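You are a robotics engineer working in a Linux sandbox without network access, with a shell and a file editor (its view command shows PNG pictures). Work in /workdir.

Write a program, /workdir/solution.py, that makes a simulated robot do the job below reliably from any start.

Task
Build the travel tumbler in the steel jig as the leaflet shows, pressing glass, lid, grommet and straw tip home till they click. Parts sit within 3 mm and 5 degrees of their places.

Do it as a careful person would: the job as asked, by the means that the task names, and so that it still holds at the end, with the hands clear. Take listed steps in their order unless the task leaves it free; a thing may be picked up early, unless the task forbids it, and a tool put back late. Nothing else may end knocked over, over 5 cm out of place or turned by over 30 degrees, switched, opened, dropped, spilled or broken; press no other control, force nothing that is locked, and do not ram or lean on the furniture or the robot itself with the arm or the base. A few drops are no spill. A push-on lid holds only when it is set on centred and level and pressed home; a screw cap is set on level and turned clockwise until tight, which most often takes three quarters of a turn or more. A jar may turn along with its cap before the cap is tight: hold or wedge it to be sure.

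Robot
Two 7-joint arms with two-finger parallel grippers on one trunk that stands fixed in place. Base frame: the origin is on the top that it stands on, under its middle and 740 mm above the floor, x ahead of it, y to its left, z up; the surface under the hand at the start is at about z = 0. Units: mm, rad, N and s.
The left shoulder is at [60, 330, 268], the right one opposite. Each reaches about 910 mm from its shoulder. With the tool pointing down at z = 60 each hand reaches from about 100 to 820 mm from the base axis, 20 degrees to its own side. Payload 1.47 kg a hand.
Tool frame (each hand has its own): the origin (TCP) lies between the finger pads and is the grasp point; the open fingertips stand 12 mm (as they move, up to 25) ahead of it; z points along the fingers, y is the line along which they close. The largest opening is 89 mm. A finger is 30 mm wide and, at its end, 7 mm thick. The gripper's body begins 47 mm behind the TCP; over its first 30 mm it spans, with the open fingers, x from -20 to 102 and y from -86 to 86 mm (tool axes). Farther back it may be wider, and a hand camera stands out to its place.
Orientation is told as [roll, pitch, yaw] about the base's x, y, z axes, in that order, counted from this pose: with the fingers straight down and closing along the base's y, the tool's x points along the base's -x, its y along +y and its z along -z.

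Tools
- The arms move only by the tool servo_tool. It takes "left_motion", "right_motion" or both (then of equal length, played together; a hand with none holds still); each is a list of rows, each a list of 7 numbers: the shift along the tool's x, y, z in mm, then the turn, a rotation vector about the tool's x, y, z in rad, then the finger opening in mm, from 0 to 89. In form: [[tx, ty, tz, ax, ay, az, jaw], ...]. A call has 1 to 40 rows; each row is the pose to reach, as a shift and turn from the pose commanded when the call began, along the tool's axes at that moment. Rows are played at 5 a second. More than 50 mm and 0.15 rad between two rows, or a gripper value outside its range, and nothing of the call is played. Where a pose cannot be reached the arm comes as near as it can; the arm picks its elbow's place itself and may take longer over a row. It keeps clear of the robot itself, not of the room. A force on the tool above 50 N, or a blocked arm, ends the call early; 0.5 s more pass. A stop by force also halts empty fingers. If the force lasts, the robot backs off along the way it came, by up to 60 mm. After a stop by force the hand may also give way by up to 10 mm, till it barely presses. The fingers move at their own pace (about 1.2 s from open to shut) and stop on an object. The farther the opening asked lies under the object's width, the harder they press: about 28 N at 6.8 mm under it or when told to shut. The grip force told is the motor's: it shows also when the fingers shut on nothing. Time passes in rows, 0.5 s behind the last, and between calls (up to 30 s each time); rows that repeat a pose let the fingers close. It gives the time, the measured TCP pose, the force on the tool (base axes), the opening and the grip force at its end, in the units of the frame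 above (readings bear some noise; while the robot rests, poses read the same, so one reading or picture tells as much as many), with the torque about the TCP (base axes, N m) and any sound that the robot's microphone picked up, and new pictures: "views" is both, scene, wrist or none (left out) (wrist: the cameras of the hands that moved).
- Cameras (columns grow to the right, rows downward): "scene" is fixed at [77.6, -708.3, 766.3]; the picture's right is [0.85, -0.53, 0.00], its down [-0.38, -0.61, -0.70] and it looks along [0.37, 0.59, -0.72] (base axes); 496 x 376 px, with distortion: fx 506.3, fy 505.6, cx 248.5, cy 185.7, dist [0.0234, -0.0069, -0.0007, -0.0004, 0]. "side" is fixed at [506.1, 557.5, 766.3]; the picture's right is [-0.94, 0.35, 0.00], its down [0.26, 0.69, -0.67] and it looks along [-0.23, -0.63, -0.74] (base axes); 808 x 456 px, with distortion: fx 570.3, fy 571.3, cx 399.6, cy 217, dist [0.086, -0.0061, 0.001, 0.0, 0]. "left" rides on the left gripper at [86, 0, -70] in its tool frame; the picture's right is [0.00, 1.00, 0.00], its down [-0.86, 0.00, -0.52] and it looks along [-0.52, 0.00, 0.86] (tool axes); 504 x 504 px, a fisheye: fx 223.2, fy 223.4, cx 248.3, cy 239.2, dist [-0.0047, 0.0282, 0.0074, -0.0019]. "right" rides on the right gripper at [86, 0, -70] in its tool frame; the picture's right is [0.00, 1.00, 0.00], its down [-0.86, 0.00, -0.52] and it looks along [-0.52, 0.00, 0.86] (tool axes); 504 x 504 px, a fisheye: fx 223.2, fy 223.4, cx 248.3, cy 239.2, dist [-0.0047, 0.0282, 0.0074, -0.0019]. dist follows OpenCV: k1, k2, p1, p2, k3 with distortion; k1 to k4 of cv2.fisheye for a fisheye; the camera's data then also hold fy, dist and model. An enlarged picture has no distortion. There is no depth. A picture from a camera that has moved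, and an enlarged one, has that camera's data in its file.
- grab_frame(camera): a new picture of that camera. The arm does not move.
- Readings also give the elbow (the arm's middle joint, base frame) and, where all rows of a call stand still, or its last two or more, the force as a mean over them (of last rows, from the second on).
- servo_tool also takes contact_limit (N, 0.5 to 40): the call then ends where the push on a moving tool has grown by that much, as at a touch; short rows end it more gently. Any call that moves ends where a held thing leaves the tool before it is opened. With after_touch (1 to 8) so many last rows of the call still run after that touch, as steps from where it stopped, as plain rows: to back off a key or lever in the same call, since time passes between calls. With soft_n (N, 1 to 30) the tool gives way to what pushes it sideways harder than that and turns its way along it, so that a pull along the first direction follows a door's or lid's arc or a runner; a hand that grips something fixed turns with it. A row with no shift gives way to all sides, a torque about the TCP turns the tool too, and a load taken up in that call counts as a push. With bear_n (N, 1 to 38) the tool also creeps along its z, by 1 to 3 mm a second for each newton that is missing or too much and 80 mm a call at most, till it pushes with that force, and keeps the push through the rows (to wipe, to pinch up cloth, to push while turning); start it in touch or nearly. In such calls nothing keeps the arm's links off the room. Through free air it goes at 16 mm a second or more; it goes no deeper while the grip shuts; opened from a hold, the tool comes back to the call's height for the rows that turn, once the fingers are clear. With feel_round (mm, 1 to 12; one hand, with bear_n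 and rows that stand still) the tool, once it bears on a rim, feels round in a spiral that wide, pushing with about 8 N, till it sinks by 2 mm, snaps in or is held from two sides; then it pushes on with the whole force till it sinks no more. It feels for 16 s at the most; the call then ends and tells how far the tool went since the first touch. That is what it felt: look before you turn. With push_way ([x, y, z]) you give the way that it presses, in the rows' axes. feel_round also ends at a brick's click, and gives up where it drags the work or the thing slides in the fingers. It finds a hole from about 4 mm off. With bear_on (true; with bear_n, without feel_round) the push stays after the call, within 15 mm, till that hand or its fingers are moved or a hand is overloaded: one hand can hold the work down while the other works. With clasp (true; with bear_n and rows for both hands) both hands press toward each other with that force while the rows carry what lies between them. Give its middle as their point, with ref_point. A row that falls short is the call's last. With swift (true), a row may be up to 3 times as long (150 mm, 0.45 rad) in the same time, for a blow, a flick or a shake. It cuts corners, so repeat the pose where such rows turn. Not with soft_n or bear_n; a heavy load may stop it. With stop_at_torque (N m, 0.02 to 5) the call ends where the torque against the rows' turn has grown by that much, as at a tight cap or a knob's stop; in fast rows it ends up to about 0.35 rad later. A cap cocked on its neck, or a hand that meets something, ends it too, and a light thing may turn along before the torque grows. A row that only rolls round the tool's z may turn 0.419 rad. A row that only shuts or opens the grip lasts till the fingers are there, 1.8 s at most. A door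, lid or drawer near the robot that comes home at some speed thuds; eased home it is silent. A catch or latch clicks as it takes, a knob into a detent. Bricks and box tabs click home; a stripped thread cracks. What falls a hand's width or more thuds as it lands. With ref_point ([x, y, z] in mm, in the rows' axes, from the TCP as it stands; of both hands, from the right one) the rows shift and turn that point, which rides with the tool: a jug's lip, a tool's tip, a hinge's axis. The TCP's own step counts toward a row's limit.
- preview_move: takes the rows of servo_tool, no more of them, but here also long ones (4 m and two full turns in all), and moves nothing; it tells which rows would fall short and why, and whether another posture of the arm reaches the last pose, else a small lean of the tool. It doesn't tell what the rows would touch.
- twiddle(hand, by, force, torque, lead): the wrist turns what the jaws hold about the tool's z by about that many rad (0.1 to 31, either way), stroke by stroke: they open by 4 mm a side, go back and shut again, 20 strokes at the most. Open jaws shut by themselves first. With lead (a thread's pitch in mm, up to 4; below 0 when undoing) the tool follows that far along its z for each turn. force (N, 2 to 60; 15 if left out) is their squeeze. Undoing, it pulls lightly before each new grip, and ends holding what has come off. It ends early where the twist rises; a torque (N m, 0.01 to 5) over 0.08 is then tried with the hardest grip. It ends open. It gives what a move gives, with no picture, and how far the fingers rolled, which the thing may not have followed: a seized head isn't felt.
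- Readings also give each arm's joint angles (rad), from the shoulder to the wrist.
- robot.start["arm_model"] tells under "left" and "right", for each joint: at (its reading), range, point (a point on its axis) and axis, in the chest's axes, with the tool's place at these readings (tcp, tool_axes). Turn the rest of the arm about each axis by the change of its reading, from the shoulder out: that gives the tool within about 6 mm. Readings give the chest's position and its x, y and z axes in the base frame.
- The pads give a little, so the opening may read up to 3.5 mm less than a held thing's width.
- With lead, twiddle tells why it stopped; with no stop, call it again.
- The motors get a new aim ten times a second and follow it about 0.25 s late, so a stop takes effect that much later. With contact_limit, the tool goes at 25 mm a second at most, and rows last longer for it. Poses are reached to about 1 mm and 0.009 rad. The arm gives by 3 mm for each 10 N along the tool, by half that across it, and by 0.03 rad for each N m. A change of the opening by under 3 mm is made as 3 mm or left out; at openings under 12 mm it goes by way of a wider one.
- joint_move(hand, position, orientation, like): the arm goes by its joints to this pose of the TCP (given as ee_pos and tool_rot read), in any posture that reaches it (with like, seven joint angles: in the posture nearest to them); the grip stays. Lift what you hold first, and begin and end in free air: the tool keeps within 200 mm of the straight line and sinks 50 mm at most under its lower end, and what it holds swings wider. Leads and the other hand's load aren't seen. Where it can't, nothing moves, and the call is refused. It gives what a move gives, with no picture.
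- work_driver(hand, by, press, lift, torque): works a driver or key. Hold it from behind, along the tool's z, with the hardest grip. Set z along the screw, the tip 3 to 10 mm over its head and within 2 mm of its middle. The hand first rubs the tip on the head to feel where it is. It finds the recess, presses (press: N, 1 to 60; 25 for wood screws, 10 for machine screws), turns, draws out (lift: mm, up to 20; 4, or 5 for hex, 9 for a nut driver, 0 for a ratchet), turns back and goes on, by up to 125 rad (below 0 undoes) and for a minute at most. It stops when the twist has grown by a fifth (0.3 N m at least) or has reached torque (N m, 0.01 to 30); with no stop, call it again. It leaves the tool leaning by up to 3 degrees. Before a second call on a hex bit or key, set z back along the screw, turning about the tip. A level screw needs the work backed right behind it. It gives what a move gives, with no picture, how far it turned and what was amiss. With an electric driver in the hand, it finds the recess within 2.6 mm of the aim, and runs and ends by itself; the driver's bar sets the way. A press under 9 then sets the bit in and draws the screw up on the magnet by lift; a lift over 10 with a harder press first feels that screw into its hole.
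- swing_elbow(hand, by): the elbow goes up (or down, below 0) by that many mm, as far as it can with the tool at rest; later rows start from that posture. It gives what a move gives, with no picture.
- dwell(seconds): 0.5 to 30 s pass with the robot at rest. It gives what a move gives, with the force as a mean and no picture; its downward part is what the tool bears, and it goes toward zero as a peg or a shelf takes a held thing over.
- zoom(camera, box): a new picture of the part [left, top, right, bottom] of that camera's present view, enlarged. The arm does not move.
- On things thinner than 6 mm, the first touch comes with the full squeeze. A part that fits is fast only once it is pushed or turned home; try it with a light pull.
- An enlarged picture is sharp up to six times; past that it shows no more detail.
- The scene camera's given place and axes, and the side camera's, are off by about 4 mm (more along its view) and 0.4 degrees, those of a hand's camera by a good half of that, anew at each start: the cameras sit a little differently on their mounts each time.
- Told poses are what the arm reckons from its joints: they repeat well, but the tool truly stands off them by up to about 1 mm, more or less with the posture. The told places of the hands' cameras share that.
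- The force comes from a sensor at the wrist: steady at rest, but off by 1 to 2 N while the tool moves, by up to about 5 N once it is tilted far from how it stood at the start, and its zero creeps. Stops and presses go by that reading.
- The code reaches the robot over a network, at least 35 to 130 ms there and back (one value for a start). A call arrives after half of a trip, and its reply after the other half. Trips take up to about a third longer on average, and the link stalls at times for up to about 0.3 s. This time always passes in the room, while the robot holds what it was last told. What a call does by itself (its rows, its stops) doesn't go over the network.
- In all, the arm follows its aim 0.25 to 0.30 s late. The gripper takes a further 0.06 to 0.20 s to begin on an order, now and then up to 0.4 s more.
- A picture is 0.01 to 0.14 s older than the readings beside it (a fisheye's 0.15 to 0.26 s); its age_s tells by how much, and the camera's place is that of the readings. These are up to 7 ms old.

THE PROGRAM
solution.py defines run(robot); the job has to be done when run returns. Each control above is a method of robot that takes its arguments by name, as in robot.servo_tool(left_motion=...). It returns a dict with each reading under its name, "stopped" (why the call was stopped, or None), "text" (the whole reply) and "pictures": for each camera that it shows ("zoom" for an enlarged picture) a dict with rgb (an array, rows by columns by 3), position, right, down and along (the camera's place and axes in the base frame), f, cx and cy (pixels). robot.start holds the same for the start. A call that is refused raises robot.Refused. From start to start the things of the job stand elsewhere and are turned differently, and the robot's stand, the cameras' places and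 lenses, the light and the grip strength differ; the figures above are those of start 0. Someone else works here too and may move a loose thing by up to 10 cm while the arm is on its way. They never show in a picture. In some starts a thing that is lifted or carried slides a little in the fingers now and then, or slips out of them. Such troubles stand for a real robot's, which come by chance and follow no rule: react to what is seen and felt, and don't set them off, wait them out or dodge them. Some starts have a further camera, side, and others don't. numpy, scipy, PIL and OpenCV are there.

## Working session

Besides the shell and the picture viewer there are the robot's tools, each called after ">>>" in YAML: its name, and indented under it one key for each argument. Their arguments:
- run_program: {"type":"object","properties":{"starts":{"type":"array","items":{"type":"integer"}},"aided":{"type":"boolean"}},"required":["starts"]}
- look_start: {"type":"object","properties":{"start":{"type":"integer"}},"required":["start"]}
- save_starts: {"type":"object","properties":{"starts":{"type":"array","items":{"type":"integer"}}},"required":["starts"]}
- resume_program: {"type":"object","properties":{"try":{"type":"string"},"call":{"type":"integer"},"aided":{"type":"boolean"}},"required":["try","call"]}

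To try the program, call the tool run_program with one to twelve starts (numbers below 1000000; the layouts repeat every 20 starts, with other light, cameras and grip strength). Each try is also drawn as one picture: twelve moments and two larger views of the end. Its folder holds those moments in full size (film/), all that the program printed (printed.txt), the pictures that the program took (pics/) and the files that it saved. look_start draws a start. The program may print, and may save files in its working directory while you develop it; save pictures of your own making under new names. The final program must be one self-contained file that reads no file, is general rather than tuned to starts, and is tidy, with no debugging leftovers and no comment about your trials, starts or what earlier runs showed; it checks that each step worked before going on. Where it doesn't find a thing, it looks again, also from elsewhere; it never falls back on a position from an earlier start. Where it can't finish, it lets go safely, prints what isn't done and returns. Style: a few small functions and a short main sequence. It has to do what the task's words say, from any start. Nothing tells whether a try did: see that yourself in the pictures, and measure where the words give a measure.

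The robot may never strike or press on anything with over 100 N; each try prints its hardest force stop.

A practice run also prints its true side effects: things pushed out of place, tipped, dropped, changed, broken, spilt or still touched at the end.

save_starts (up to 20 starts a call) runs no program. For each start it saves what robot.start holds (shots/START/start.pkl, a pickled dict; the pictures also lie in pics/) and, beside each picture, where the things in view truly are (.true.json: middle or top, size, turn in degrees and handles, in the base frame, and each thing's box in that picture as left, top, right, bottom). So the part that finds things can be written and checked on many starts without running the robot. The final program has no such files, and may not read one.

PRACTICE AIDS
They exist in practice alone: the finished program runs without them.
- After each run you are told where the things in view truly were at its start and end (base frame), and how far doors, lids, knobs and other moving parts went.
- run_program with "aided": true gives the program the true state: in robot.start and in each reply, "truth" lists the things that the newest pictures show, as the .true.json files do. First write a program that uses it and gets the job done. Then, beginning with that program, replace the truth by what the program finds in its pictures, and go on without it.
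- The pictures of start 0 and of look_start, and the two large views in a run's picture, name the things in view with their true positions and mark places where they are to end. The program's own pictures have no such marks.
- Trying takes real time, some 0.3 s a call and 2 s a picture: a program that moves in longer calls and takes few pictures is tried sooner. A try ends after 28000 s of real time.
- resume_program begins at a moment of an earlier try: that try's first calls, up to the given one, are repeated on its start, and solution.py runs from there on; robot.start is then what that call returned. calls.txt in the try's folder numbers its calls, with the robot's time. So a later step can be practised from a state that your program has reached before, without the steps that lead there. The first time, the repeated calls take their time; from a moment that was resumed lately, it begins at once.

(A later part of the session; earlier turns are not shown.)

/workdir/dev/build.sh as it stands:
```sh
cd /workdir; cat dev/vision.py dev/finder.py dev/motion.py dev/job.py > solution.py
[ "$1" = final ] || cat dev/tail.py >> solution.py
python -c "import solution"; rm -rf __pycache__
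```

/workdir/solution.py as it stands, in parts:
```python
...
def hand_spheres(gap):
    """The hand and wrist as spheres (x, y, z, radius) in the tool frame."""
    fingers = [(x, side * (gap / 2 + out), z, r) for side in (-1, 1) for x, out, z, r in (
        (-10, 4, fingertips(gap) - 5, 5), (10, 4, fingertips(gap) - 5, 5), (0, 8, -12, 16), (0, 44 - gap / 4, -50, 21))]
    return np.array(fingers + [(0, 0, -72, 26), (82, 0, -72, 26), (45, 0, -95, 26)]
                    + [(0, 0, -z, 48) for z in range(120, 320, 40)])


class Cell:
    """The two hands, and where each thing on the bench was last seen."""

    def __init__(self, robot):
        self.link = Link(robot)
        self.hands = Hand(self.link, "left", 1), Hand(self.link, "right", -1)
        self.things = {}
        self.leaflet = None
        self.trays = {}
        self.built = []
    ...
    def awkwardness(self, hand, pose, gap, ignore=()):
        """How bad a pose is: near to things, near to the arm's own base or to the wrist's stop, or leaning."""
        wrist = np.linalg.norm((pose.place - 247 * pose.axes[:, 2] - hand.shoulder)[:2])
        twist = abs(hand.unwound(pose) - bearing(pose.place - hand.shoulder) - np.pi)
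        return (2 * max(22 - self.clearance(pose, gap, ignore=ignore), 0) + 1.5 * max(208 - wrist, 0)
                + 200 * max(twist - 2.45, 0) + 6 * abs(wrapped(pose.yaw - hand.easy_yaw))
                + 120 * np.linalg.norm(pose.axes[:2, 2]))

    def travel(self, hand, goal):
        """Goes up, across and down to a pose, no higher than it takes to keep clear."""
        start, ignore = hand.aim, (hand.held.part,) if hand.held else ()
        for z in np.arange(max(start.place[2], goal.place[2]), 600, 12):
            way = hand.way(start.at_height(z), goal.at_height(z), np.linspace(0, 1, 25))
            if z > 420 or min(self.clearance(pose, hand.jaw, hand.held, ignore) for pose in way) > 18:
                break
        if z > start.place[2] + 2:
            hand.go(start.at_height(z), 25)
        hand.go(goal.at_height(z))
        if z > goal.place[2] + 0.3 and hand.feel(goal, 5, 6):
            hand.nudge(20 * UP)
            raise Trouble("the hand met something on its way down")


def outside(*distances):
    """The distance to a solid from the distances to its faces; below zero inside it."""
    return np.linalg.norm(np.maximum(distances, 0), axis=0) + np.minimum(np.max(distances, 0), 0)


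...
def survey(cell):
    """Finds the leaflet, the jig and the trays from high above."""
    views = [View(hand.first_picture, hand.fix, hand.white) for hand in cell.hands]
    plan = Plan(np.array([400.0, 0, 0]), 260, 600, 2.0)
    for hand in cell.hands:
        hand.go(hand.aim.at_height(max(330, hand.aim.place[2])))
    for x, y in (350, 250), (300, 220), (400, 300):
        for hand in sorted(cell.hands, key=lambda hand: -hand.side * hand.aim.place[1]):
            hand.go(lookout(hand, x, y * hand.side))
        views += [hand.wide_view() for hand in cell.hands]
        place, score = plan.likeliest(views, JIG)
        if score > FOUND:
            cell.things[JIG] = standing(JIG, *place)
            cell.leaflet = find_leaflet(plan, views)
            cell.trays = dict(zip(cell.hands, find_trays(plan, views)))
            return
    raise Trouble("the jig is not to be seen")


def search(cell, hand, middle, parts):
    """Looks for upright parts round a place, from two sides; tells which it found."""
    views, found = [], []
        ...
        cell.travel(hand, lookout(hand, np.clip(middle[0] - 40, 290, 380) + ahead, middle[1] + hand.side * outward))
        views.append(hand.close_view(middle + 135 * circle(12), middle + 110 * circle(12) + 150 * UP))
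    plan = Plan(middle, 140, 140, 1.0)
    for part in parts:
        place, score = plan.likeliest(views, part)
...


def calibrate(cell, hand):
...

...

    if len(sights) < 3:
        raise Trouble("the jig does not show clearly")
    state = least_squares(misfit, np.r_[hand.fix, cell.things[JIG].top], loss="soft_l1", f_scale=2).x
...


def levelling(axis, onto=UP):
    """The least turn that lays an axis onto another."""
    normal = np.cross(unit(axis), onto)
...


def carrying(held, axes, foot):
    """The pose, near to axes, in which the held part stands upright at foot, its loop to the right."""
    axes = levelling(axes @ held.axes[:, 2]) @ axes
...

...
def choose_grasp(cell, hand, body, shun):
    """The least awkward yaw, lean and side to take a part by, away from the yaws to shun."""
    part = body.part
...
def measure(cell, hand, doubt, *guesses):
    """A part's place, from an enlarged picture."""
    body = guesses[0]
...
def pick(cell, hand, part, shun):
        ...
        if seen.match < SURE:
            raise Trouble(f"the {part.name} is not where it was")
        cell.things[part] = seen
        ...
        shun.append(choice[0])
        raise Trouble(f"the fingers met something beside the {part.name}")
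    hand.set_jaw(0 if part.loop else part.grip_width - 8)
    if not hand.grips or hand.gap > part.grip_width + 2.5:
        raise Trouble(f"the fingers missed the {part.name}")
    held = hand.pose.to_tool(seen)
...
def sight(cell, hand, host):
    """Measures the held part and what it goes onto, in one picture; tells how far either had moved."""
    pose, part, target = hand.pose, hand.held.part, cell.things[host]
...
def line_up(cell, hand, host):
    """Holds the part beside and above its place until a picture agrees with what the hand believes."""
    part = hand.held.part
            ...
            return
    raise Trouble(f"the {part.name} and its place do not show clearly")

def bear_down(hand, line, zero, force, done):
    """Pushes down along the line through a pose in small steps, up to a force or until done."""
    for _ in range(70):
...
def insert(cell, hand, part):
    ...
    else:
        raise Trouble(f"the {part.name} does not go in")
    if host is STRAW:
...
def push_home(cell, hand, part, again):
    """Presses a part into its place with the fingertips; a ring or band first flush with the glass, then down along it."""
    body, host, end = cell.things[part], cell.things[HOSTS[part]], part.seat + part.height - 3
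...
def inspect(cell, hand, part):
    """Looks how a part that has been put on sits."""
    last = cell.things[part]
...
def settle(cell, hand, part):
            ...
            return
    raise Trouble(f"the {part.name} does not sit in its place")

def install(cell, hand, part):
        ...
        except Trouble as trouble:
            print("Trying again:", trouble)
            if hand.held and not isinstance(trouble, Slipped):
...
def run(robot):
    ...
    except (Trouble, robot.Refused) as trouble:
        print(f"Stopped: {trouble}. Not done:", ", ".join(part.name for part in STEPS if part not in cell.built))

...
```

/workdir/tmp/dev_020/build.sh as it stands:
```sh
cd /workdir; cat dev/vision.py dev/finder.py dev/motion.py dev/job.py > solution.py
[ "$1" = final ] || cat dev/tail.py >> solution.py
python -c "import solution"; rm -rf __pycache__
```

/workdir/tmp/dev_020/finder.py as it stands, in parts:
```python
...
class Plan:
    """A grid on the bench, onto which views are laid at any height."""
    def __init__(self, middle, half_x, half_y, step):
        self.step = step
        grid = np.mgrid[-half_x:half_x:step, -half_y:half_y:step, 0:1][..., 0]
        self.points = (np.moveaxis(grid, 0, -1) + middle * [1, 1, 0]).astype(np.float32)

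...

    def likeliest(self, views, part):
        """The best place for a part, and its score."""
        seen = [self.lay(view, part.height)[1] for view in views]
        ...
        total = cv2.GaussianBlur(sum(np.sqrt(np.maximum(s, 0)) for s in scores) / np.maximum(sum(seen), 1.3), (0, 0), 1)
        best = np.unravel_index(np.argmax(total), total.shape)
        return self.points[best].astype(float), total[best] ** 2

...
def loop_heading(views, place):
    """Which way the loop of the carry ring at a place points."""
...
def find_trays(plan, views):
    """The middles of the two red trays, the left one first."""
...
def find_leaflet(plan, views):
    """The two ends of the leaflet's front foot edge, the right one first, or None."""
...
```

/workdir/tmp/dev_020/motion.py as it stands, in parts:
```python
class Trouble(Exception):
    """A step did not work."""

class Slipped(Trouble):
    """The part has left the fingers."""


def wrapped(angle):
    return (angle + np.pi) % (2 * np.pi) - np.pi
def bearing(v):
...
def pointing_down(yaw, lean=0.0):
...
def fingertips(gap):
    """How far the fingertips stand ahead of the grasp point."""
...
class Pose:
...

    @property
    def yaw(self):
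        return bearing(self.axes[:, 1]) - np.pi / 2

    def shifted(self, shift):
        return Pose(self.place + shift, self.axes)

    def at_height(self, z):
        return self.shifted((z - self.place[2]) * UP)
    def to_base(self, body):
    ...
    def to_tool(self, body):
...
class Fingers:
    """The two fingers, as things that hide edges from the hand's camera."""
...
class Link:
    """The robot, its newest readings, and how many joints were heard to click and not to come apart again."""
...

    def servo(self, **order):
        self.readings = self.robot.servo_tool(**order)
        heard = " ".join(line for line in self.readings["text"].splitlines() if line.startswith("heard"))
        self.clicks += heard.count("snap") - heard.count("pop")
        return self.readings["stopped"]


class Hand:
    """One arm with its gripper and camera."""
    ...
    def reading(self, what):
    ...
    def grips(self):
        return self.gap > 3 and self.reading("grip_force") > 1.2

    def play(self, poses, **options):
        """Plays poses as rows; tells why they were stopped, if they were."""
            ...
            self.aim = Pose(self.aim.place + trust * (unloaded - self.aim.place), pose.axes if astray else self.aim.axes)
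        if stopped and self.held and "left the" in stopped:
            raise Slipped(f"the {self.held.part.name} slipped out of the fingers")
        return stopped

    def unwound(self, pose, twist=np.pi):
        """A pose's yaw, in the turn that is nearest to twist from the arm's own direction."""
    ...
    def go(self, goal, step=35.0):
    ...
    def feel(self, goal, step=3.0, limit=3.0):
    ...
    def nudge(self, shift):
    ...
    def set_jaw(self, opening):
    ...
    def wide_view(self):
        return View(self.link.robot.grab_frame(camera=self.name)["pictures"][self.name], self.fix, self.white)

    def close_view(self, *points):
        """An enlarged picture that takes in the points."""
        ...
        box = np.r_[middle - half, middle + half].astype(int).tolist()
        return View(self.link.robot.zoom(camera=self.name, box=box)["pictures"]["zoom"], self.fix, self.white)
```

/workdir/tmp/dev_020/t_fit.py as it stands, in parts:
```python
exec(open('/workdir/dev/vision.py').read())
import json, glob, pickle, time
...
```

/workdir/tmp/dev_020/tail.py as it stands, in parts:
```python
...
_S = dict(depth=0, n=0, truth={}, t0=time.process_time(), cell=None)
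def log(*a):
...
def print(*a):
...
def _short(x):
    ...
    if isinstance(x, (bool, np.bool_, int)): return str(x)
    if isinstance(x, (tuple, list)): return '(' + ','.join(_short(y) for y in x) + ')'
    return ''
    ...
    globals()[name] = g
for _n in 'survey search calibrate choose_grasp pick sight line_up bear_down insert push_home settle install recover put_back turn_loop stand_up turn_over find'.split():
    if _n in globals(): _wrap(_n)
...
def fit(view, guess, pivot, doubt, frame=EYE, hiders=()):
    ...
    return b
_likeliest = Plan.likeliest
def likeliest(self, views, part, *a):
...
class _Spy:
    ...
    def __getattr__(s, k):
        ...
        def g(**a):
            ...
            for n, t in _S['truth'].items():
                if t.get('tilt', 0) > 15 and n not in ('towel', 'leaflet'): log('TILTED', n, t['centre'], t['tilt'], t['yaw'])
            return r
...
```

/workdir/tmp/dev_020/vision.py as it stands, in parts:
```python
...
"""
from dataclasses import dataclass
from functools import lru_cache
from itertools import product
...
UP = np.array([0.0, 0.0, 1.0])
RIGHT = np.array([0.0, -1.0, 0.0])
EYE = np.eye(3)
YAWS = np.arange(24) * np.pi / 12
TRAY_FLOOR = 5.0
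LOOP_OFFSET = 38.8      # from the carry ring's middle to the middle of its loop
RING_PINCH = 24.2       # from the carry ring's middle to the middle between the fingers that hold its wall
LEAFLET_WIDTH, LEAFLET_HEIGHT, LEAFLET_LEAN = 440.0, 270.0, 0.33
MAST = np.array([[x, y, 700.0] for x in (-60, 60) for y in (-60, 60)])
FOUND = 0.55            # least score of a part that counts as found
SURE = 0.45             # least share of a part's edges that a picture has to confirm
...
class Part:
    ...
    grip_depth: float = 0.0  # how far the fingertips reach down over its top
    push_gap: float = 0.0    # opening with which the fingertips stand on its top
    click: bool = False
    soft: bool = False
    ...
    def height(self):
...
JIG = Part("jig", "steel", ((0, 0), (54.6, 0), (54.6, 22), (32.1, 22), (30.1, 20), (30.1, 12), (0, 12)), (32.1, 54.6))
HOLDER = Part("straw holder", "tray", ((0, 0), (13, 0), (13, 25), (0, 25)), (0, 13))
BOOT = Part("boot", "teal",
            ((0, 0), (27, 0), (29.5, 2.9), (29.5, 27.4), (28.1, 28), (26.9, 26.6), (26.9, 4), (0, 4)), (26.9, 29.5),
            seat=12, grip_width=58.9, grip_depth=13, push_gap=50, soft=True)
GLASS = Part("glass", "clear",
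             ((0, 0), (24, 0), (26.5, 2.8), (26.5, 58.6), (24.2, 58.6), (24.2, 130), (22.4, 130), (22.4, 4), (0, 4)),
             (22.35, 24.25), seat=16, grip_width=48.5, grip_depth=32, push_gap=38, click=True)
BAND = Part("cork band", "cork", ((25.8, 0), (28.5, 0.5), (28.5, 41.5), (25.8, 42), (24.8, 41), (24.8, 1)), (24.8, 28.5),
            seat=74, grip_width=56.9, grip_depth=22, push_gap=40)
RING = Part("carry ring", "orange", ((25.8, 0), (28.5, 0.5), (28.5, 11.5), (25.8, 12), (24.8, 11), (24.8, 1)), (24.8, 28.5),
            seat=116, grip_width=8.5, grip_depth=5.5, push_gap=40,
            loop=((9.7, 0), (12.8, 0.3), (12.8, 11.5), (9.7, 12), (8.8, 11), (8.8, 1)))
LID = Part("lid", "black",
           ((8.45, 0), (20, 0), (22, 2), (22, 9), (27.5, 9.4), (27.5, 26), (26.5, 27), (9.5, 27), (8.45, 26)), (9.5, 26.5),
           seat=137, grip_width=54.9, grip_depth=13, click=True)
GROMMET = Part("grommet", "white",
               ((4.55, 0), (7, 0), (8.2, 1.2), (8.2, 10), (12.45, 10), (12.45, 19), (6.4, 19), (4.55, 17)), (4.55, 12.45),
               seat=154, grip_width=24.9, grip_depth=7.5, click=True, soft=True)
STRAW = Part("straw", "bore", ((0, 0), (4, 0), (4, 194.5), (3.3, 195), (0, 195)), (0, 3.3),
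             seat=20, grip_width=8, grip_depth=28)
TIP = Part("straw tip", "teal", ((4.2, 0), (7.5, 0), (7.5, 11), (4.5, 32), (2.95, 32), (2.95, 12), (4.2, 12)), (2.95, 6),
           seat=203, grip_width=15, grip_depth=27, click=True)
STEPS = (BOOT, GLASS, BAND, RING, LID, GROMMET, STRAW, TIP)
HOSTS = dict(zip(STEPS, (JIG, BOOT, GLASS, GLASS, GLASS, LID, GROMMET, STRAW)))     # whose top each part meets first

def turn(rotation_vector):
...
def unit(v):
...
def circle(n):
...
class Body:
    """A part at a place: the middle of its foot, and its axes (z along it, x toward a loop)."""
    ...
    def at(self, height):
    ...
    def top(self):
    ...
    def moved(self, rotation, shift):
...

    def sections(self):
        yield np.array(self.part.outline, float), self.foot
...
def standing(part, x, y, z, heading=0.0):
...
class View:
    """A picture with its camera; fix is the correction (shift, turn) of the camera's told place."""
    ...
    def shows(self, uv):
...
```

View /workdir/tmp/m.png

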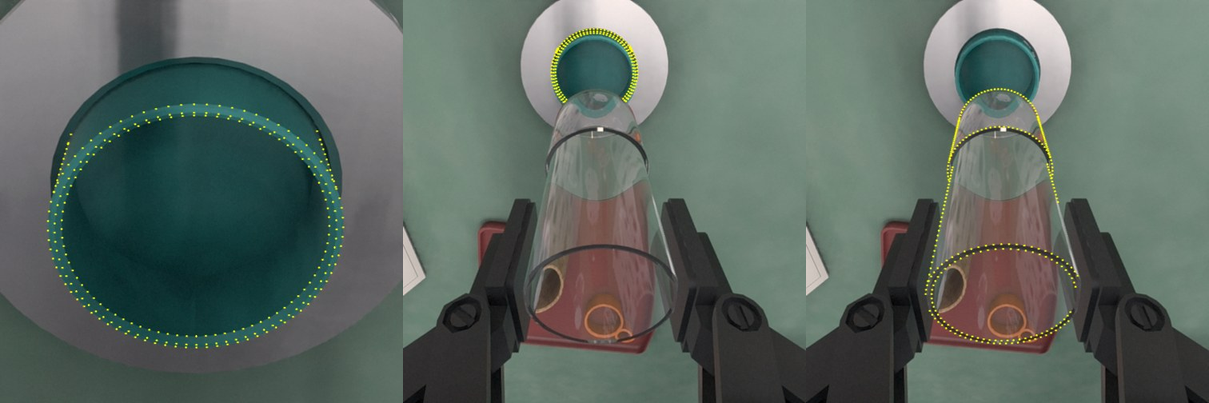

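```bash
cd /workdir && python - <<'E'
import re
p='dev/vision.py'; s=open(p).read()
s=s.replace("""RING_PINCH = 24.2       # from the carry ring's middle to the middle between the fingers that hold its wall
""","")
s=s.replace("""    push_gap: float = 0.0    # opening with which the fingertips stand on its top
""","""    pinch: float = 0.0       # for a part taken by its wall: from its middle to the middle between the fingers
    push_gap: float = 0.0    # opening with which the fingertips stand on its top
""")
s=s.replace("seat=12, grip_width=58.9, grip_depth=13, push_gap=50, soft=True)","seat=12, grip_width=7.2, grip_depth=15, pinch=25.9, push_gap=50)")
s=s.replace("grip_width=48.5, grip_depth=32","grip_width=48.5, grip_depth=38")
s=s.replace("grip_width=56.9, grip_depth=22","grip_width=56.9, grip_depth=26")
s=s.replace("grip_depth=5.5, push_gap=40,","grip_depth=5.5, pinch=24.2, push_gap=40,")
s=s.replace("grip_width=54.9, grip_depth=13","grip_width=54.9, grip_depth=19")
s=s.replace("grip_width=24.9, grip_depth=7.5","grip_width=24.9, grip_depth=11.5")
s=s.replace("grip_width=8, grip_depth=28","grip_width=8, grip_depth=34")
s=s.replace("grip_width=15, grip_depth=27","grip_width=15, grip_depth=28")
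s=s.replace("(JIG, BOOT, GLASS, GLASS, GLASS, LID, GROMMET, STRAW)))     # whose top each part meets first","(JIG, JIG, GLASS, GLASS, GLASS, LID, GROMMET, STRAW)))     # what each part is centred on")
s=s.replace("""    def sections(self):""","""    def shifted(self, shift):
        return self.moved(EYE, shift)

    def sections(self):""")
open(p,'w').write(s)

p='dev/finder.py'; s=open(p).read()
s=s.replace('''    def likeliest(self, views, part):
        """The best place for a part, and its score."""''','''    def likeliest(self, views, part, taken=()):
        """The best place for a part, clear of the bodies that have taken theirs, and its score."""''')
s=s.replace('''        best = np.unravel_index(np.argmax(total), total.shape)
''','''        for body in taken:
            total[np.linalg.norm((self.points - body.foot)[..., :2], axis=-1) < body.part.radius] = 0
        best = np.unravel_index(np.argmax(total), total.shape)
''')
open(p,'w').write(s)

p='dev/motion.py'; s=open(p).read()
s=s.replace('''class Slipped(Trouble):
    """The part has left the fingers."""


''','')
s=s.replace('''    def servo(self, **order):
        self.readings = self.robot.servo_tool(**order)
        heard = " ".join(line for line in self.readings["text"].splitlines() if line.startswith("heard"))
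        self.clicks += heard.count("snap") - heard.count("pop")
        return self.readings["stopped"]
''','''    def listen(self, reply):
        heard = " ".join(line for line in reply["text"].splitlines() if line.startswith("heard"))
        self.clicks += heard.count("snap") - heard.count("pop")
        return reply

    def servo(self, **order):
        self.readings = self.listen(self.robot.servo_tool(**order))
        return self.readings["stopped"]
''')
s=s.replace('''    @property
    def grips(self):
        return self.gap > 3 and self.reading("grip_force") > 1.2

''','''    @property
    def empty(self):
        return self.gap < self.jaw + 0.8

''')
s=s.replace('''        if stopped and self.held and "left the" in stopped:
            raise Slipped(f"the {self.held.part.name} slipped out of the fingers")
''','''        if self.held and (self.empty or "left the" in (stopped or "")):
            lost, self.held = self.held, None
            raise Trouble(f"the {lost.part.name} slipped out of the fingers")
''')
s=s.replace('''        return View(self.link.robot.grab_frame(camera=self.name)["pictures"][self.name], self.fix, self.white)
''','''        reply = self.link.listen(self.link.robot.grab_frame(camera=self.name))
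        return View(reply["pictures"][self.name], self.fix, self.white)
''')
s=s.replace('''        return View(self.link.robot.zoom(camera=self.name, box=box)["pictures"]["zoom"], self.fix, self.white)
''','''        reply = self.link.listen(self.link.robot.zoom(camera=self.name, box=box))
        return View(reply["pictures"]["zoom"], self.fix, self.white)
''')
open(p,'w').write(s)
E
cat > dev/job.py <<'E'


def hand_spheres(gap):
    """The hand and wrist as spheres (x, y, z, radius) in the tool frame."""
    fingers = [(x, side * (gap / 2 + out), z, r) for side in (-1, 1) for x, out, z, r in (
        (-10, 4, fingertips(gap) - 5, 5), (10, 4, fingertips(gap) - 5, 5), (0, 8, -12, 16), (0, 44 - gap / 4, -50, 21))]
    return np.array(fingers + [(0, 0, -72, 26), (82, 0, -72, 26), (45, 0, -95, 26)]
                    + [(0, 0, -z, 48) for z in range(120, 320, 40)])


def outside(*distances):
    """The distance to a solid from the distances to its faces; below zero inside it."""
    return np.linalg.norm(np.maximum(distances, 0), axis=0) + np.minimum(np.max(distances, 0), 0)


def apart(a, b):
    return np.linalg.norm((a - b)[..., :2], axis=-1)


class Cell:
    """The two hands, and where each thing on the bench was last seen."""

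    def __init__(self, robot):
        self.link = Link(robot)
        self.hands = Hand(self.link, "left", 1), Hand(self.link, "right", -1)
        self.things = {}
        self.leaflet = None
        self.trays = {}
        self.built = []

    def tumbler(self):
        return [self.things[part] for part in (JIG, *self.built)]

    def mouth(self, part):
        """Where a part's foot first meets the tumbler."""
        return np.r_[self.things[HOSTS[part]].top[:2], max(body.top[2] for body in self.tumbler())]

    def is_on(self, part):
        return part in self.things and apart(self.things[part].foot, self.things[JIG].foot) < 20

    def clicked(self, part):
        return self.link.clicks >= sum(step.click for step in STEPS[:STEPS.index(part) + 1])

    def clearance(self, pose, gap, held=None, ignore=()):
        """The least distance from the hand, and what it holds or may have let slide, to the things on the bench."""
        spheres = hand_spheres(gap)
        if held:
            hull = np.vstack([held.hull(), held.hull() - (held.part.grip_depth - 5) * held.axes[:, 2]])
            spheres = np.vstack([spheres, np.pad(hull, ((0, 0), (0, 1)))])
        points = pose.place + spheres[:, :3] @ pose.axes.T
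        hulls = [body.hull() for part, body in self.things.items() if part not in ignore]
        gaps = []
        for hull in [MAST] + hulls:
            middle = (hull.max(0) + hull.min(0)) / 2
            gaps.append(outside(apart(points, middle) - apart(hull, middle).max(), points[:, 2] - hull[:, 2].max()))
        if self.leaflet is not None:
            right, left = self.leaflet
            along, offsets = unit(left - right), points - (left + right) / 2
            ahead = offsets @ (np.cross(UP, along) * np.cos(LEAFLET_LEAN) + UP * np.sin(LEAFLET_LEAN)) + 8
            gaps.append(outside(ahead, np.abs(offsets @ along) - LEAFLET_WIDTH / 2, points[:, 2] - LEAFLET_HEIGHT))
        return (np.min(gaps, 0) - spheres[:, 3]).min()

    def awkwardness(self, hand, pose, gap, ignore=()):
        """How bad a pose is: near to things, near to the arm's own base or to the wrist's stop, or leaning."""
        wrist = apart(pose.place - 247 * pose.axes[:, 2], hand.shoulder)
        twist = abs(hand.unwound(pose) - bearing(pose.place - hand.shoulder) - np.pi)
        return (2 * max(22 - self.clearance(pose, gap, ignore=ignore), 0) + 1.5 * max(208 - wrist, 0)
                + 200 * max(twist - 2.45, 0) + 6 * abs(wrapped(pose.yaw - hand.easy_yaw))
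                + 120 * np.linalg.norm(pose.axes[:2, 2]))

    def travel(self, hand, goal):
        """Goes up, across and down to a pose, no higher than it takes to keep clear."""
        start, ignore = hand.aim, (hand.held.part,) if hand.held else ()
        for z in np.arange(max(start.place[2], goal.place[2]), 600, 12):
            way = hand.way(start.at_height(z), goal.at_height(z), np.linspace(0, 1, 25))
            if z > 420 or min(self.clearance(pose, hand.jaw, hand.held, ignore) for pose in way) > 18:
                break
        if z > start.place[2] + 2:
            hand.go(start.at_height(z), 25)
        hand.go(goal.at_height(z))
        if z > goal.place[2] + 0.3 and hand.feel(goal, 5, 6):
            hand.nudge(20 * UP)
            raise Trouble("the hand met something on its way down")


def lookout(hand, x, y):
    return Pose(np.array([x, y, 420.0 if hand.held else 330.0]), pointing_down(hand.easy_yaw))


def park(cell, hand):
    cell.travel(hand, lookout(hand, 350, 480 * hand.side))


def survey(cell):
    """Finds the leaflet, the jig and the trays from high above."""
    views = [View(hand.first_picture, hand.fix, hand.white) for hand in cell.hands]
    plan = Plan(np.array([400.0, 0, 0]), 260, 600, 2.0)
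    for hand in cell.hands:
        hand.go(hand.aim.at_height(max(330, hand.aim.place[2])))
    for x, y in (350, 250), (300, 220), (400, 300):
        for hand in sorted(cell.hands, key=lambda hand: -hand.side * hand.aim.place[1]):
            hand.go(lookout(hand, x, y * hand.side))
        views += [hand.wide_view() for hand in cell.hands]
        place, score = plan.likeliest(views, JIG)
        if score > FOUND:
            cell.things[JIG] = standing(JIG, *place)
            cell.leaflet = find_leaflet(plan, views)
            cell.trays = dict(zip(cell.hands, find_trays(plan, views)))
            return
    raise Trouble("the jig is not to be seen")


def search(cell, hand, middle, parts):
    """Looks for upright parts round a place, from two sides; gives those that it found."""
    views, found = [], {}
    for ahead, outward in (0, 66), (80, -44):
        cell.travel(hand, lookout(hand, np.clip(middle[0] - 40, 290, 380) + ahead, middle[1] + hand.side * outward))
        plan = Plan(middle, 140, 140, 1.0)
        views.append(hand.close_view(plan.middle + 135 * circle(12), plan.middle + 110 * circle(12) + 150 * UP))
    for part in parts:
        place, score = plan.likeliest(views, part, () if part is JIG else cell.tumbler())
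        if score > FOUND:
            heading = loop_heading(views, place) if part.loop else 0.0
            found[part] = standing(part, *place[:2], 0 if part is JIG else TRAY_FLOOR, heading)
    return found


def follow_jig(cell, hand):
    """Looks for the jig anew; tells whether it has been moved, with all that is in it."""
    before = cell.things[JIG].foot
    for aside in 0, 70, -70:
        for jig in search(cell, hand, before + aside * RIGHT, [JIG]).values():
            if apart(jig.foot, before) < 5:
                return False
            for part in [part for part in cell.things if cell.is_on(part)]:
                cell.things[part] = cell.things[part].shifted((jig.foot - before) * [1, 1, 0])
            return True
    raise Trouble("the jig is not to be seen")


def locate(cell, hand, part, near):
    """Looks for a part near a place, then on and round its tray and the jig; failing that, it is on the tumbler."""
    cell.things.pop(part, None)
    tray, jig = cell.trays[hand], cell.things[JIG].foot
    for middle in near, tray, jig, (tray + jig) / 2, *(tray + 120 * circle(4)):
        cell.things.update(search(cell, hand, middle, [part]))
        if part in cell.things:
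            return
    cell.things[part] = standing(part, *cell.mouth(part), bearing(RIGHT))
    cell.travel(hand, tips_at(cell.things[part].top + 20 * UP, hand.easy_yaw, hand.jaw))


def jig_sights(cell, hand):
    """Where the hand's camera sees the jig from all round, as far as it shows."""
    for yaw, aside, z in (0, 60, 220), (-1.2, -20, 100), (1.2, 0, 200), (1.2, 20, 130), (0, 0, 90):
        jig, axes = cell.things[JIG], pointing_down(hand.easy_yaw + yaw * hand.side)
        cell.travel(hand, Pose(jig.foot + aside * axes[:, 1] + z * UP, axes))
        view = hand.close_view(jig.hull(10))
        seen = fit(view, jig, jig.top, [4, 4, 3, 0.003, 0.003, 0])
        if seen.match > SURE:
            yield *view.told, (seen.top - view.eye) @ view.axes


def calibrate(cell, hand):
    """Finds how the hand's camera truly sits, from pictures of the jig."""
    def misfit(state):
        errors = [(state[6:] - place - axes @ state[:3]) @ axes @ turn(state[3:6]) - seen for place, axes, seen in sights]
        return np.r_[np.ravel(errors) / 0.35, state[:3] / 2, state[3:6] / 0.004, (state[8] - JIG.height) / 0.3]

    for _ in range(4):
        sights = list(jig_sights(cell, hand))
        best = least_squares(misfit, np.r_[hand.fix, cell.things[JIG].top], loss="soft_l1", f_scale=2)
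        if len(sights) > 3 and np.abs(best.fun).max() < 6:
            hand.fix = best.x[:6]
            cell.things[JIG] = standing(JIG, *best.x[6:8], 0)
            return
        follow_jig(cell, hand)
    raise Trouble("the jig does not show clearly")


def levelling(axis, onto=UP):
    """The least turn that lays an axis onto another."""
    normal = np.cross(unit(axis), onto)
    return turn(unit(normal) * np.arctan2(np.linalg.norm(normal), unit(axis) @ onto))


def carrying(held, axes, foot):
    """The pose, near to axes, in which the held part stands upright at foot, its loop to the right."""
    axes = levelling(axes @ held.axes[:, 2]) @ axes
    if held.part.loop:
        axes = turn((bearing(RIGHT) - bearing(axes @ held.axes[:, 0])) * UP) @ axes
    return Pose(foot - axes @ held.foot, axes)


def grasp_pose(body, yaw, lean, side):
    """Where the hand takes a part: across its middle, or by the wall on one side."""
    part = body.part
    axes = levelling(UP, body.axes[:, 2]) @ pointing_down(yaw, lean)
    tips = body.at(part.height - part.grip_depth) + side * part.pinch * axes[:, 1]
    return Pose(tips - fingertips(part.grip_width) * axes[:, 2], axes)


def choose_grasp(cell, hand, body, shun):
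    """The least awkward yaw, lean and side to take a part by, away from the yaws to shun."""
    part = body.part

    def cost(choice):
        pose = grasp_pose(body, *choice)
        total = cell.awkwardness(hand, pose, part.grip_width + 22, (part,))
        total += sum(40 * (abs(wrapped(2 * (choice[0] - yaw))) < 1) for yaw in shun)
        if part.loop:
            over_glass = carrying(pose.to_tool(body), pose.axes, cell.mouth(part))
            total += cell.awkwardness(hand, over_glass, part.grip_width, (part, GLASS))
            total += 500 * (choice[2] * pose.axes[:, 1] @ body.axes[:, 0] > 0.3)
        return total

    return min(product(YAWS, (0, -0.1, 0.1, -0.2, 0.2), (-1, 1) if part.pinch else (0,)), key=cost)


def measure(cell, hand, doubt, *guesses):
    """A part's place, from an enlarged picture."""
    body = guesses[0]
    others = [thing for part, thing in cell.things.items() if part is not body.part]
    hiders = [Fingers(hand.pose, hand.gap), *(thing for thing in others if np.linalg.norm(thing.foot - body.foot) < 260)]
    if body.part is STRAW and body.foot[2] < 10:
        hiders.append(standing(HOLDER, *body.foot))
    view = hand.close_view(*(guess.hull(6 + 1.5 * doubt[0]) for guess in guesses))
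    return max((fit(view, guess, guess.top, doubt, hiders=hiders) for guess in guesses), key=lambda seen: seen.match)


def pick(cell, hand, part, shun):
    """Takes a part from where it stands, on its tray or on the bench, and lifts it."""
    hand.set_jaw(part.grip_width + 22)
    lean = 0.03 if part is STRAW else 0.003
    choice = choose_grasp(cell, hand, cell.things[part], shun)
    for _ in range(3):
        body = cell.things[part]
        cell.travel(hand, grasp_pose(body, *choice).shifted((part.grip_depth + 22) * UP))
        guesses = [body.shifted((floor - body.foot[2]) * UP) for floor in (TRAY_FLOOR, 0)]
        seen = measure(cell, hand, [4, 4, 0.5, lean, lean, 0.08 * bool(part.loop)], *guesses)
        if seen.match < SURE:
            raise Trouble(f"the {part.name} is not where it was")
        cell.things[part] = seen
        if apart(seen.top, body.top) < 6:
            break
    pose = grasp_pose(seen, *choice)
    hand.go(pose.shifted(-(part.grip_depth + 12) * pose.axes[:, 2]))
    if hand.feel(pose, 3, 4):
        shun.append(choice[0])
        raise Trouble(f"the fingers met something beside the {part.name}")
    hand.set_jaw(part.grip_width - 8.5)
    if hand.empty or hand.gap > part.grip_width + 2.5:
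        raise Trouble(f"the fingers missed the {part.name}")
    held = hand.pose.to_tool(seen)
    hand.held = held.shifted([0, -choice[2] * part.pinch - held.at(part.height - part.grip_depth)[1], 0])
    hand.go(hand.aim.shifted(30 * seen.axes[:, 2]), 6)


def sight(cell, hand, host):
    """Measures the held part and what it goes onto, in one picture; tells how far either had moved."""
    pose, part, target = hand.pose, hand.held.part, cell.things[host]
    squash = np.diag([1, min(hand.gap / part.grip_width, 1) if part.soft else 1, 1])
    held = pose.to_base(Body(part, hand.held.foot, squash @ hand.held.axes))
    slid = [held.shifted(-slide * held.axes[:, 2]) for slide in np.arange(0, part.grip_depth - 2, 6)]
    rim = [target.at(host.height - down) + (host.radius + 8) * circle(12) for down in (-4, 15)]
    view, fingers = hand.close_view(held.hull(7), slid[-1].hull(3), *rim), Fingers(pose, hand.gap)
    pivot = held.at(part.height - part.grip_depth / 2)
    doubt = [2.5, 0.6, 3, 0.05 if part.pinch else 0.012, 0.06, 0.04 * bool(part.loop)]
    seen = max((fit(view, guess, pivot, doubt, pose.axes, [fingers]) for guess in slid), key=lambda seen: seen.match)
    hiders = [fingers, seen, *(body for body in cell.tumbler() if body.part is not host)]
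    lean = 0.015 if host is STRAW else 0.002
    found = fit(view, target, target.top, [2.5, 2.5, 0.5, lean, lean, 0], hiders=hiders)
    if min(seen.match, found.match) < SURE:
        return np.inf
    in_tool, before = pose.to_tool(seen), hand.held
    hand.held = Body(part, in_tool.foot, Rotation.from_matrix(np.linalg.solve(squash, in_tool.axes)).as_matrix())
    cell.things[host] = found
    return max(np.abs(hand.held.hull() - before.hull()).max(), np.linalg.norm(found.top - target.top))


def line_up(cell, hand):
    """Holds the part beside and above its place until a picture agrees with what the hand believes."""
    part = hand.held.part

    def cost(yaw):
        axes = turn((yaw - hand.aim.yaw) * UP) @ hand.aim.axes
        seated = carrying(hand.held, axes, cell.things[JIG].foot + part.seat * UP)
        return cell.awkwardness(hand, seated, part.grip_width + 14, (part, JIG, *cell.built))

    axes = turn((min(YAWS, key=cost) - hand.aim.yaw) * UP) @ hand.aim.axes
    for aside in 0, 0, 12, -12:
        pose = carrying(hand.held, axes, cell.mouth(part) + (14 + max(part.grip_depth, 10)) * UP)
        peek = [54, 44 + aside / 3, 0] if part is STRAW else [-0.9 * part.radius, aside, 0]
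        cell.travel(hand, pose.shifted(pointing_down(pose.yaw) @ peek))
        if sight(cell, hand, HOSTS[part]) < 3.5:
            return
    raise Trouble(f"the {part.name} and its place do not show clearly")


def bear_down(hand, line, zero, force, done):
    """Pushes down along the line through a pose in small steps, up to a force or until done."""
    for _ in range(70):
        felt = hand.force - zero
        if done() or felt[2] > force - 0.7:
            return
        aside = np.clip(0.3 * felt + 0.5 * (line.place - hand.pose.place), -1.2, 1.2)
        if hand.nudge(np.r_[aside[:2], -np.clip((force - felt[2]) / 2, 0.8, 1.8)]):
            return


def ease_off(hand, line):
    hand.play([line.at_height(hand.pose.place[2] + 0.3)] * 2)


def lower(cell, hand, miss, zero):
    """Lowers the held part by touch, till it is seated or the fingers are about to land; tells whether it went in."""
    part, mouth = hand.held.part, cell.mouth(hand.held.part)
    entry = carrying(hand.held, hand.aim.axes, mouth + miss)
    depth = mouth[2] - part.seat
    if part.grip_width / 2 < HOSTS[part].top[1]:
        lowest = entry.place[2] + fingertips(hand.gap) * entry.axes[2, 2] - 15 * abs(entry.axes[2, 0])
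        depth = min(depth, lowest - mouth[2])

    def sunk():
        return mouth[2] - hand.pose.to_base(hand.held).foot[2]

    hand.go(entry.at_height(hand.aim.place[2]))
    if not any(hand.feel(entry.shifted(above * UP), 5, 2.5) for above in (10, 4)):
        hand.feel(entry.shifted(-(depth + 3) * UP), 2.2, 2.5)
    bear_down(hand, entry, zero, 3 if part.soft or part.pinch else 7, lambda: sunk() > depth - 1.5)
    return sunk() > max(0.4 * depth, 2.8) or part.click and cell.clicked(part)


def insert(cell, hand):
    """Puts the held part into its place and lets go of it."""
    part = hand.held.part
    for miss in 0, 0, *1.3 * circle(4):
        line_up(cell, hand)
        zero, axes = hand.force, hand.aim.axes
        if lower(cell, hand, miss, zero):
            break
        hand.go(hand.aim.shifted(14 * UP))
    else:
        raise Trouble(f"the {part.name} does not go in")
    line = carrying(hand.held, axes, cell.things[GROMMET if part is TIP else HOSTS[part]].top)
    if part.click and not part.soft:
        bear_down(hand, line, zero, 0.85 * float(hand.reading("grip_force")), lambda: cell.clicked(part))
    ease_off(hand, line)
    let_go(cell, hand, cell.mouth(part)[2])


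def let_go(cell, hand, floor=0.0):
    """Opens the fingers, and lifts them clear of the part and of a height."""
    body, hand.held = hand.pose.to_base(hand.held), None
    cell.things[body.part] = body
    hand.set_jaw(body.part.grip_width + 16)
    hand.go(hand.aim.at_height(max(body.top[2], floor) + 50), 12)


def put_back(cell, hand):
    """Sets the held part down by touch where it was taken from."""
    pose = carrying(hand.held, hand.aim.axes, cell.things[hand.held.part].foot)
    cell.travel(hand, pose.shifted((hand.held.part.grip_depth + HOLDER.height + 10) * UP))
    hand.feel(pose.shifted(-8 * UP), 3, 2.5)
    let_go(cell, hand)


def tips_at(spot, yaw, gap, lean=0.0):
    axes = pointing_down(yaw, lean)
    return Pose(spot - fingertips(gap) * axes[:, 2], axes)


def press(hand, spot, yaw, gap, end, force, done=lambda: False):
    """Brings the fingertips down from above a spot, to a height at most, and presses; tells whether they met anything."""
    line = tips_at(spot, yaw, gap)
    hand.set_jaw(gap)
    hand.go(line.shifted(16 * UP))
    hand.go(line.shifted(8 * UP))
    zero = hand.force
    met = hand.feel(line.at_height(end + fingertips(gap)), 2.2, 2.5)
    bear_down(hand, line, zero, force, lambda: done() or hand.pose.place[2] < end + fingertips(gap) + 0.5)
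    ease_off(hand, line)
    hand.set_jaw(gap and gap + 6)
    hand.go(line.shifted(26 * UP), 12)
    return met


def push_home(cell, hand, part, again):
    """Presses a part into its place with the fingertips; a ring or band first flush with the glass, then down along it."""
    body, mouth, end = cell.things[part], cell.mouth(part), part.seat + part.height - 3
    spot = np.r_[mouth[:2], max(body.top[2], mouth[2])]
    if part.click:
        return press(hand, spot, hand.aim.yaw, part.push_gap, end, 40, lambda: cell.clicked(part))
    if HOSTS[part] is not GLASS or body.top[2] > mouth[2] - 1:
        return press(hand, spot, hand.aim.yaw, part.push_gap, end, 6)
    return press(hand, spot + (5.5 + 0.8 * (-1) ** again * (again > 1)) * RIGHT, np.pi, 62, end, 4)


def inspect(cell, hand, part):
    """Looks how a part that has been put on sits."""
    last = cell.things[part]
    home = standing(part, *cell.mouth(part)[:2], part.seat, bearing(last.axes[:, 0]))
    doubt = [1, 1, 4, 0.06, 0.06, 0.12] if part.loop else [0.7, 0.7, 2.5, 0.02, 0.02, 0]
    seen = measure(cell, hand, doubt, home, last)
    if seen.match > SURE:
        cell.things[part] = seen
    return seen


def settle(cell, hand, part):
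    """Presses a part until it is heard and seen to sit in its place."""
    for again in range(6):
        seen = inspect(cell, hand, part)
        seated = seen.match > SURE and abs(seen.foot[2] - part.seat) < 2.2 and seen.tilt < 0.07
        if seated and (cell.clicked(part) or not part.click):
            return
        if not push_home(cell, hand, part, again) and seen.match < SURE:
            break
    raise Trouble(f"the {part.name} does not sit in its place")


def aim_loop(cell, hand):
    """Turns the carry ring on the glass until its loop points to the right, by closing the fingers round the loop."""
    hand.set_jaw(64)
    for _ in range(5):
        pose = tips_at(np.r_[cell.things[GLASS].top[:2], RING.seat + 3] + (LOOP_OFFSET + 5) * RIGHT, np.pi / 2, 26, 0.25)
        cell.travel(hand, pose.shifted(-55 * pose.axes[:, 2]))
        seen = inspect(cell, hand, RING)
        if seen.match < SURE:
            follow_jig(cell, hand)
            continue
        if seen.axes[:, 0] @ RIGHT > np.cos(0.04):
            return
        if not hand.feel(pose, 3, 3):
            hand.set_jaw(26.2)
            hand.set_jaw(64)
        hand.go(pose.shifted(-55 * pose.axes[:, 2]), 12)
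    raise Trouble("the loop of the carry ring does not point to the right")


def recover(cell, hand, part):
    """After a mishap: makes sure of where the jig and the part now are."""
    near = hand.aim.place if part in cell.things else cell.trays[hand]
    if hand.held and (follow_jig(cell, hand) or part is STRAW):
        return
    if hand.held:
        put_back(cell, hand)
        return
    hand.set_jaw(part.grip_width + 22)
    if apart(near, cell.things[JIG].foot) < 100:
        follow_jig(cell, hand)
    locate(cell, hand, part, near)


def install(cell, hand, part):
    """Brings one part into its place and makes sure of it, with new tries after mishaps."""
    shun = []
    for attempt in range(6):
        try:
            if attempt or part not in cell.things:
                recover(cell, hand, part)
            if not hand.held and not cell.is_on(part):
                pick(cell, hand, part, shun)
            if hand.held:
                insert(cell, hand)
            settle(cell, hand, part)
            cell.built.append(part)
            return
        except Trouble as trouble:
            print("Trying again:", trouble)
    raise Trouble(f"the {part.name} could not be put in its place")


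def withdraw(cell, robot):
    """Sets down what the hands still hold and takes them away."""
    for hand in cell.hands:
        with suppress(Trouble, robot.Refused):
            if hand.held:
                put_back(cell, hand)
        with suppress(Trouble, robot.Refused):
            park(cell, hand)


def run(robot):
    cell = Cell(robot)
    left, right = cell.hands
    shares = (left, (BOOT, GLASS, BAND, RING)), (right, (LID, GROMMET, STRAW, TIP))
    try:
        survey(cell)
        for hand, parts in shares:
            cell.things.update(search(cell, hand, cell.trays[hand], parts))
            park(cell, hand)
        calibrate(cell, right)
        park(cell, right)
        calibrate(cell, left)
        for hand, parts in shares:
            for part in parts:
                install(cell, hand, part)
            if hand is right:
                park(cell, right)
            aim_loop(cell, left)
            park(cell, left)
        print("The tumbler is built.")
    except (Trouble, robot.Refused) as trouble:
        print(f"Stopped: {trouble}. Not done:", ", ".join(part.name for part in STEPS if part not in cell.built))
        withdraw(cell, robot)
E
python - <<'E'
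p='/workdir/dev/vision.py'; s=open(p).read()
s=s.replace("from dataclasses import dataclass\n","from contextlib import suppress\nfrom dataclasses import dataclass\n")
open(p,'w').write(s)
p='/workdir/dev/finder.py'; s=open(p).read()
s=s.replace("""        self.step = step
""","""        self.middle, self.step = middle * [1, 1, 0], step
""").replace("+ middle * [1, 1, 0]).astype","+ self.middle).astype")
open(p,'w').write(s)
p='/workdir/dev/job.py'; s=open(p).read()
s=s.replace("""    views, found = [], {}
""","""    plan, views, found = Plan(middle, 140, 140, 1.0), [], {}
""").replace("""        plan = Plan(middle, 140, 140, 1.0)
        views.append""","""        views.append""")
open(p,'w').write(s)
p='/workdir/dev/tail.py'; s=open(p).read()
s=s.replace("'survey search calibrate choose_grasp pick sight line_up bear_down insert push_home settle install recover put_back turn_loop stand_up turn_over find'","'survey search calibrate choose_grasp pick sight line_up bear_down insert lower push_home settle install recover put_back aim_loop follow_jig locate withdraw'")
s=s.replace("""                if t.get('tilt', 0) > 15""","""                o = _S.setdefault('last', {}).get(n); _S['last'][n] = t
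                if o and n == 'ring' and o['centre'][2] == t['centre'][2] > 100 and abs(o['yaw']-t['yaw']) >= 2: log('WATCH ring yaw', o['yaw'], '->', t['yaw'], '#%d' % _S['n'])
                if o and n not in ('towel', 'leaflet', 'tray') and o['centre'][2] == t['centre'][2] and np.linalg.norm(np.subtract(o['centre'], t['centre'])) > 6: log('WATCH moved', n, o['centre'], t['centre'])
                if t.get('tilt', 0) > 15""")
s=s.replace("""    if isinstance(x, (tuple, list))""","""    if isinstance(x, dict): return _short(list(x))
    if isinstance(x, (tuple, list))""")
s=s.replace("""_likeliest = Plan""","""_least = least_squares
def least_squares(*a, **k):
    r = _least(*a, **k); log('calib worst %.1f' % np.abs(r.fun).max()); return r
_likeliest = Plan""")
open(p,'w').write(s)
E
sh dev/build.sh; grep -n "def pointing_down" -A2 solution.py; python - <<'E'
import sys; sys.path.insert(0,'/workdir')
import solution as S, numpy as np
print(S.pointing_down(np.pi/2,0.25).round(2))
E
```

```text
455:def pointing_down(yaw, lean=0.0):
456-    return turn(yaw * UP) @ turn([0, lean, 0]) @ np.diag([-1.0, 1.0, -1.0])
457-
[[-0.  -1.  -0. ]
 [-1.   0.  -0.2]
 [ 0.2  0.  -1. ]]
```

```bash
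cd /workdir && python - <<'E'
p='/workdir/dev/job.py'; s=open(p).read()
a=s.index('def aim_loop'); b=s.index('def recover')
s=s[:a]+'''def aim_loop(cell, hand):
    """Turns the carry ring on the glass until its loop points to the right, by closing the fingers round the loop."""
    def round_loop(back):
        pose = tips_at(cell.things[RING].at(3) + (LOOP_OFFSET + 5) * RIGHT, np.pi / 2, 26, -0.25)
        return pose.shifted(-back * pose.axes[:, 2])

    hand.set_jaw(64)
    for _ in range(5):
        cell.travel(hand, round_loop(55))
        seen = inspect(cell, hand, RING)
        if seen.match < SURE:
            follow_jig(cell, hand)
        elif seen.axes[:, 0] @ RIGHT > np.cos(0.04):
            return
        else:
            if not hand.feel(round_loop(0), 3, 3):
                hand.set_jaw(26.2)
                hand.set_jaw(64)
            hand.go(round_loop(55), 12)
    raise Trouble("the loop of the carry ring does not point to the right")


'''+s[b:]
a=s.index('def run(robot)')
s=s[:a]+'''def prepare(cell):
    """Finds all things, and how the hands' cameras sit."""
    survey(cell)
    for hand in cell.hands:
        cell.things.update(search(cell, hand, cell.trays[hand], SHARES[hand.name]))
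        park(cell, hand)
    for hand in cell.hands:
        calibrate(cell, hand)
        park(cell, hand)


def run(robot):
    cell = Cell(robot)
    left = cell.hands[0]
    try:
        prepare(cell)
        for hand in cell.hands:
            for part in SHARES[hand.name]:
                install(cell, hand, part)
            if hand is not left:
                park(cell, hand)
            aim_loop(cell, left)
            park(cell, left)
        print("The tumbler is built.")
    except (Trouble, robot.Refused) as trouble:
        undone = [part.name for part in STEPS if part not in cell.built] or ["the last check"]
        print(f"Stopped: {trouble}. Not done: {', '.join(undone)}.")
        withdraw(cell, robot)
'''
s=s.replace("for miss in 0, 0, *1.3 * circle(4):","for miss in (0, 0, *(1.3 * circle(4))):")
s=s.replace("for middle in near, tray, jig, (tray + jig) / 2, *(tray + 120 * circle(4)):","for middle in (near, tray, jig, (tray + jig) / 2, *(tray + 120 * circle(4))):")
open(p,'w').write(s)
p='/workdir/dev/vision.py'; s=open(p).read()
s=s.replace("HOSTS = dict(",'SHARES = {"left": STEPS[:4], "right": STEPS[4:]}     # which hand has which parts on its tray\nHOSTS = dict(')
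open(p,'w').write(s)
E
sh dev/build.sh
```

```text
(no output)
```

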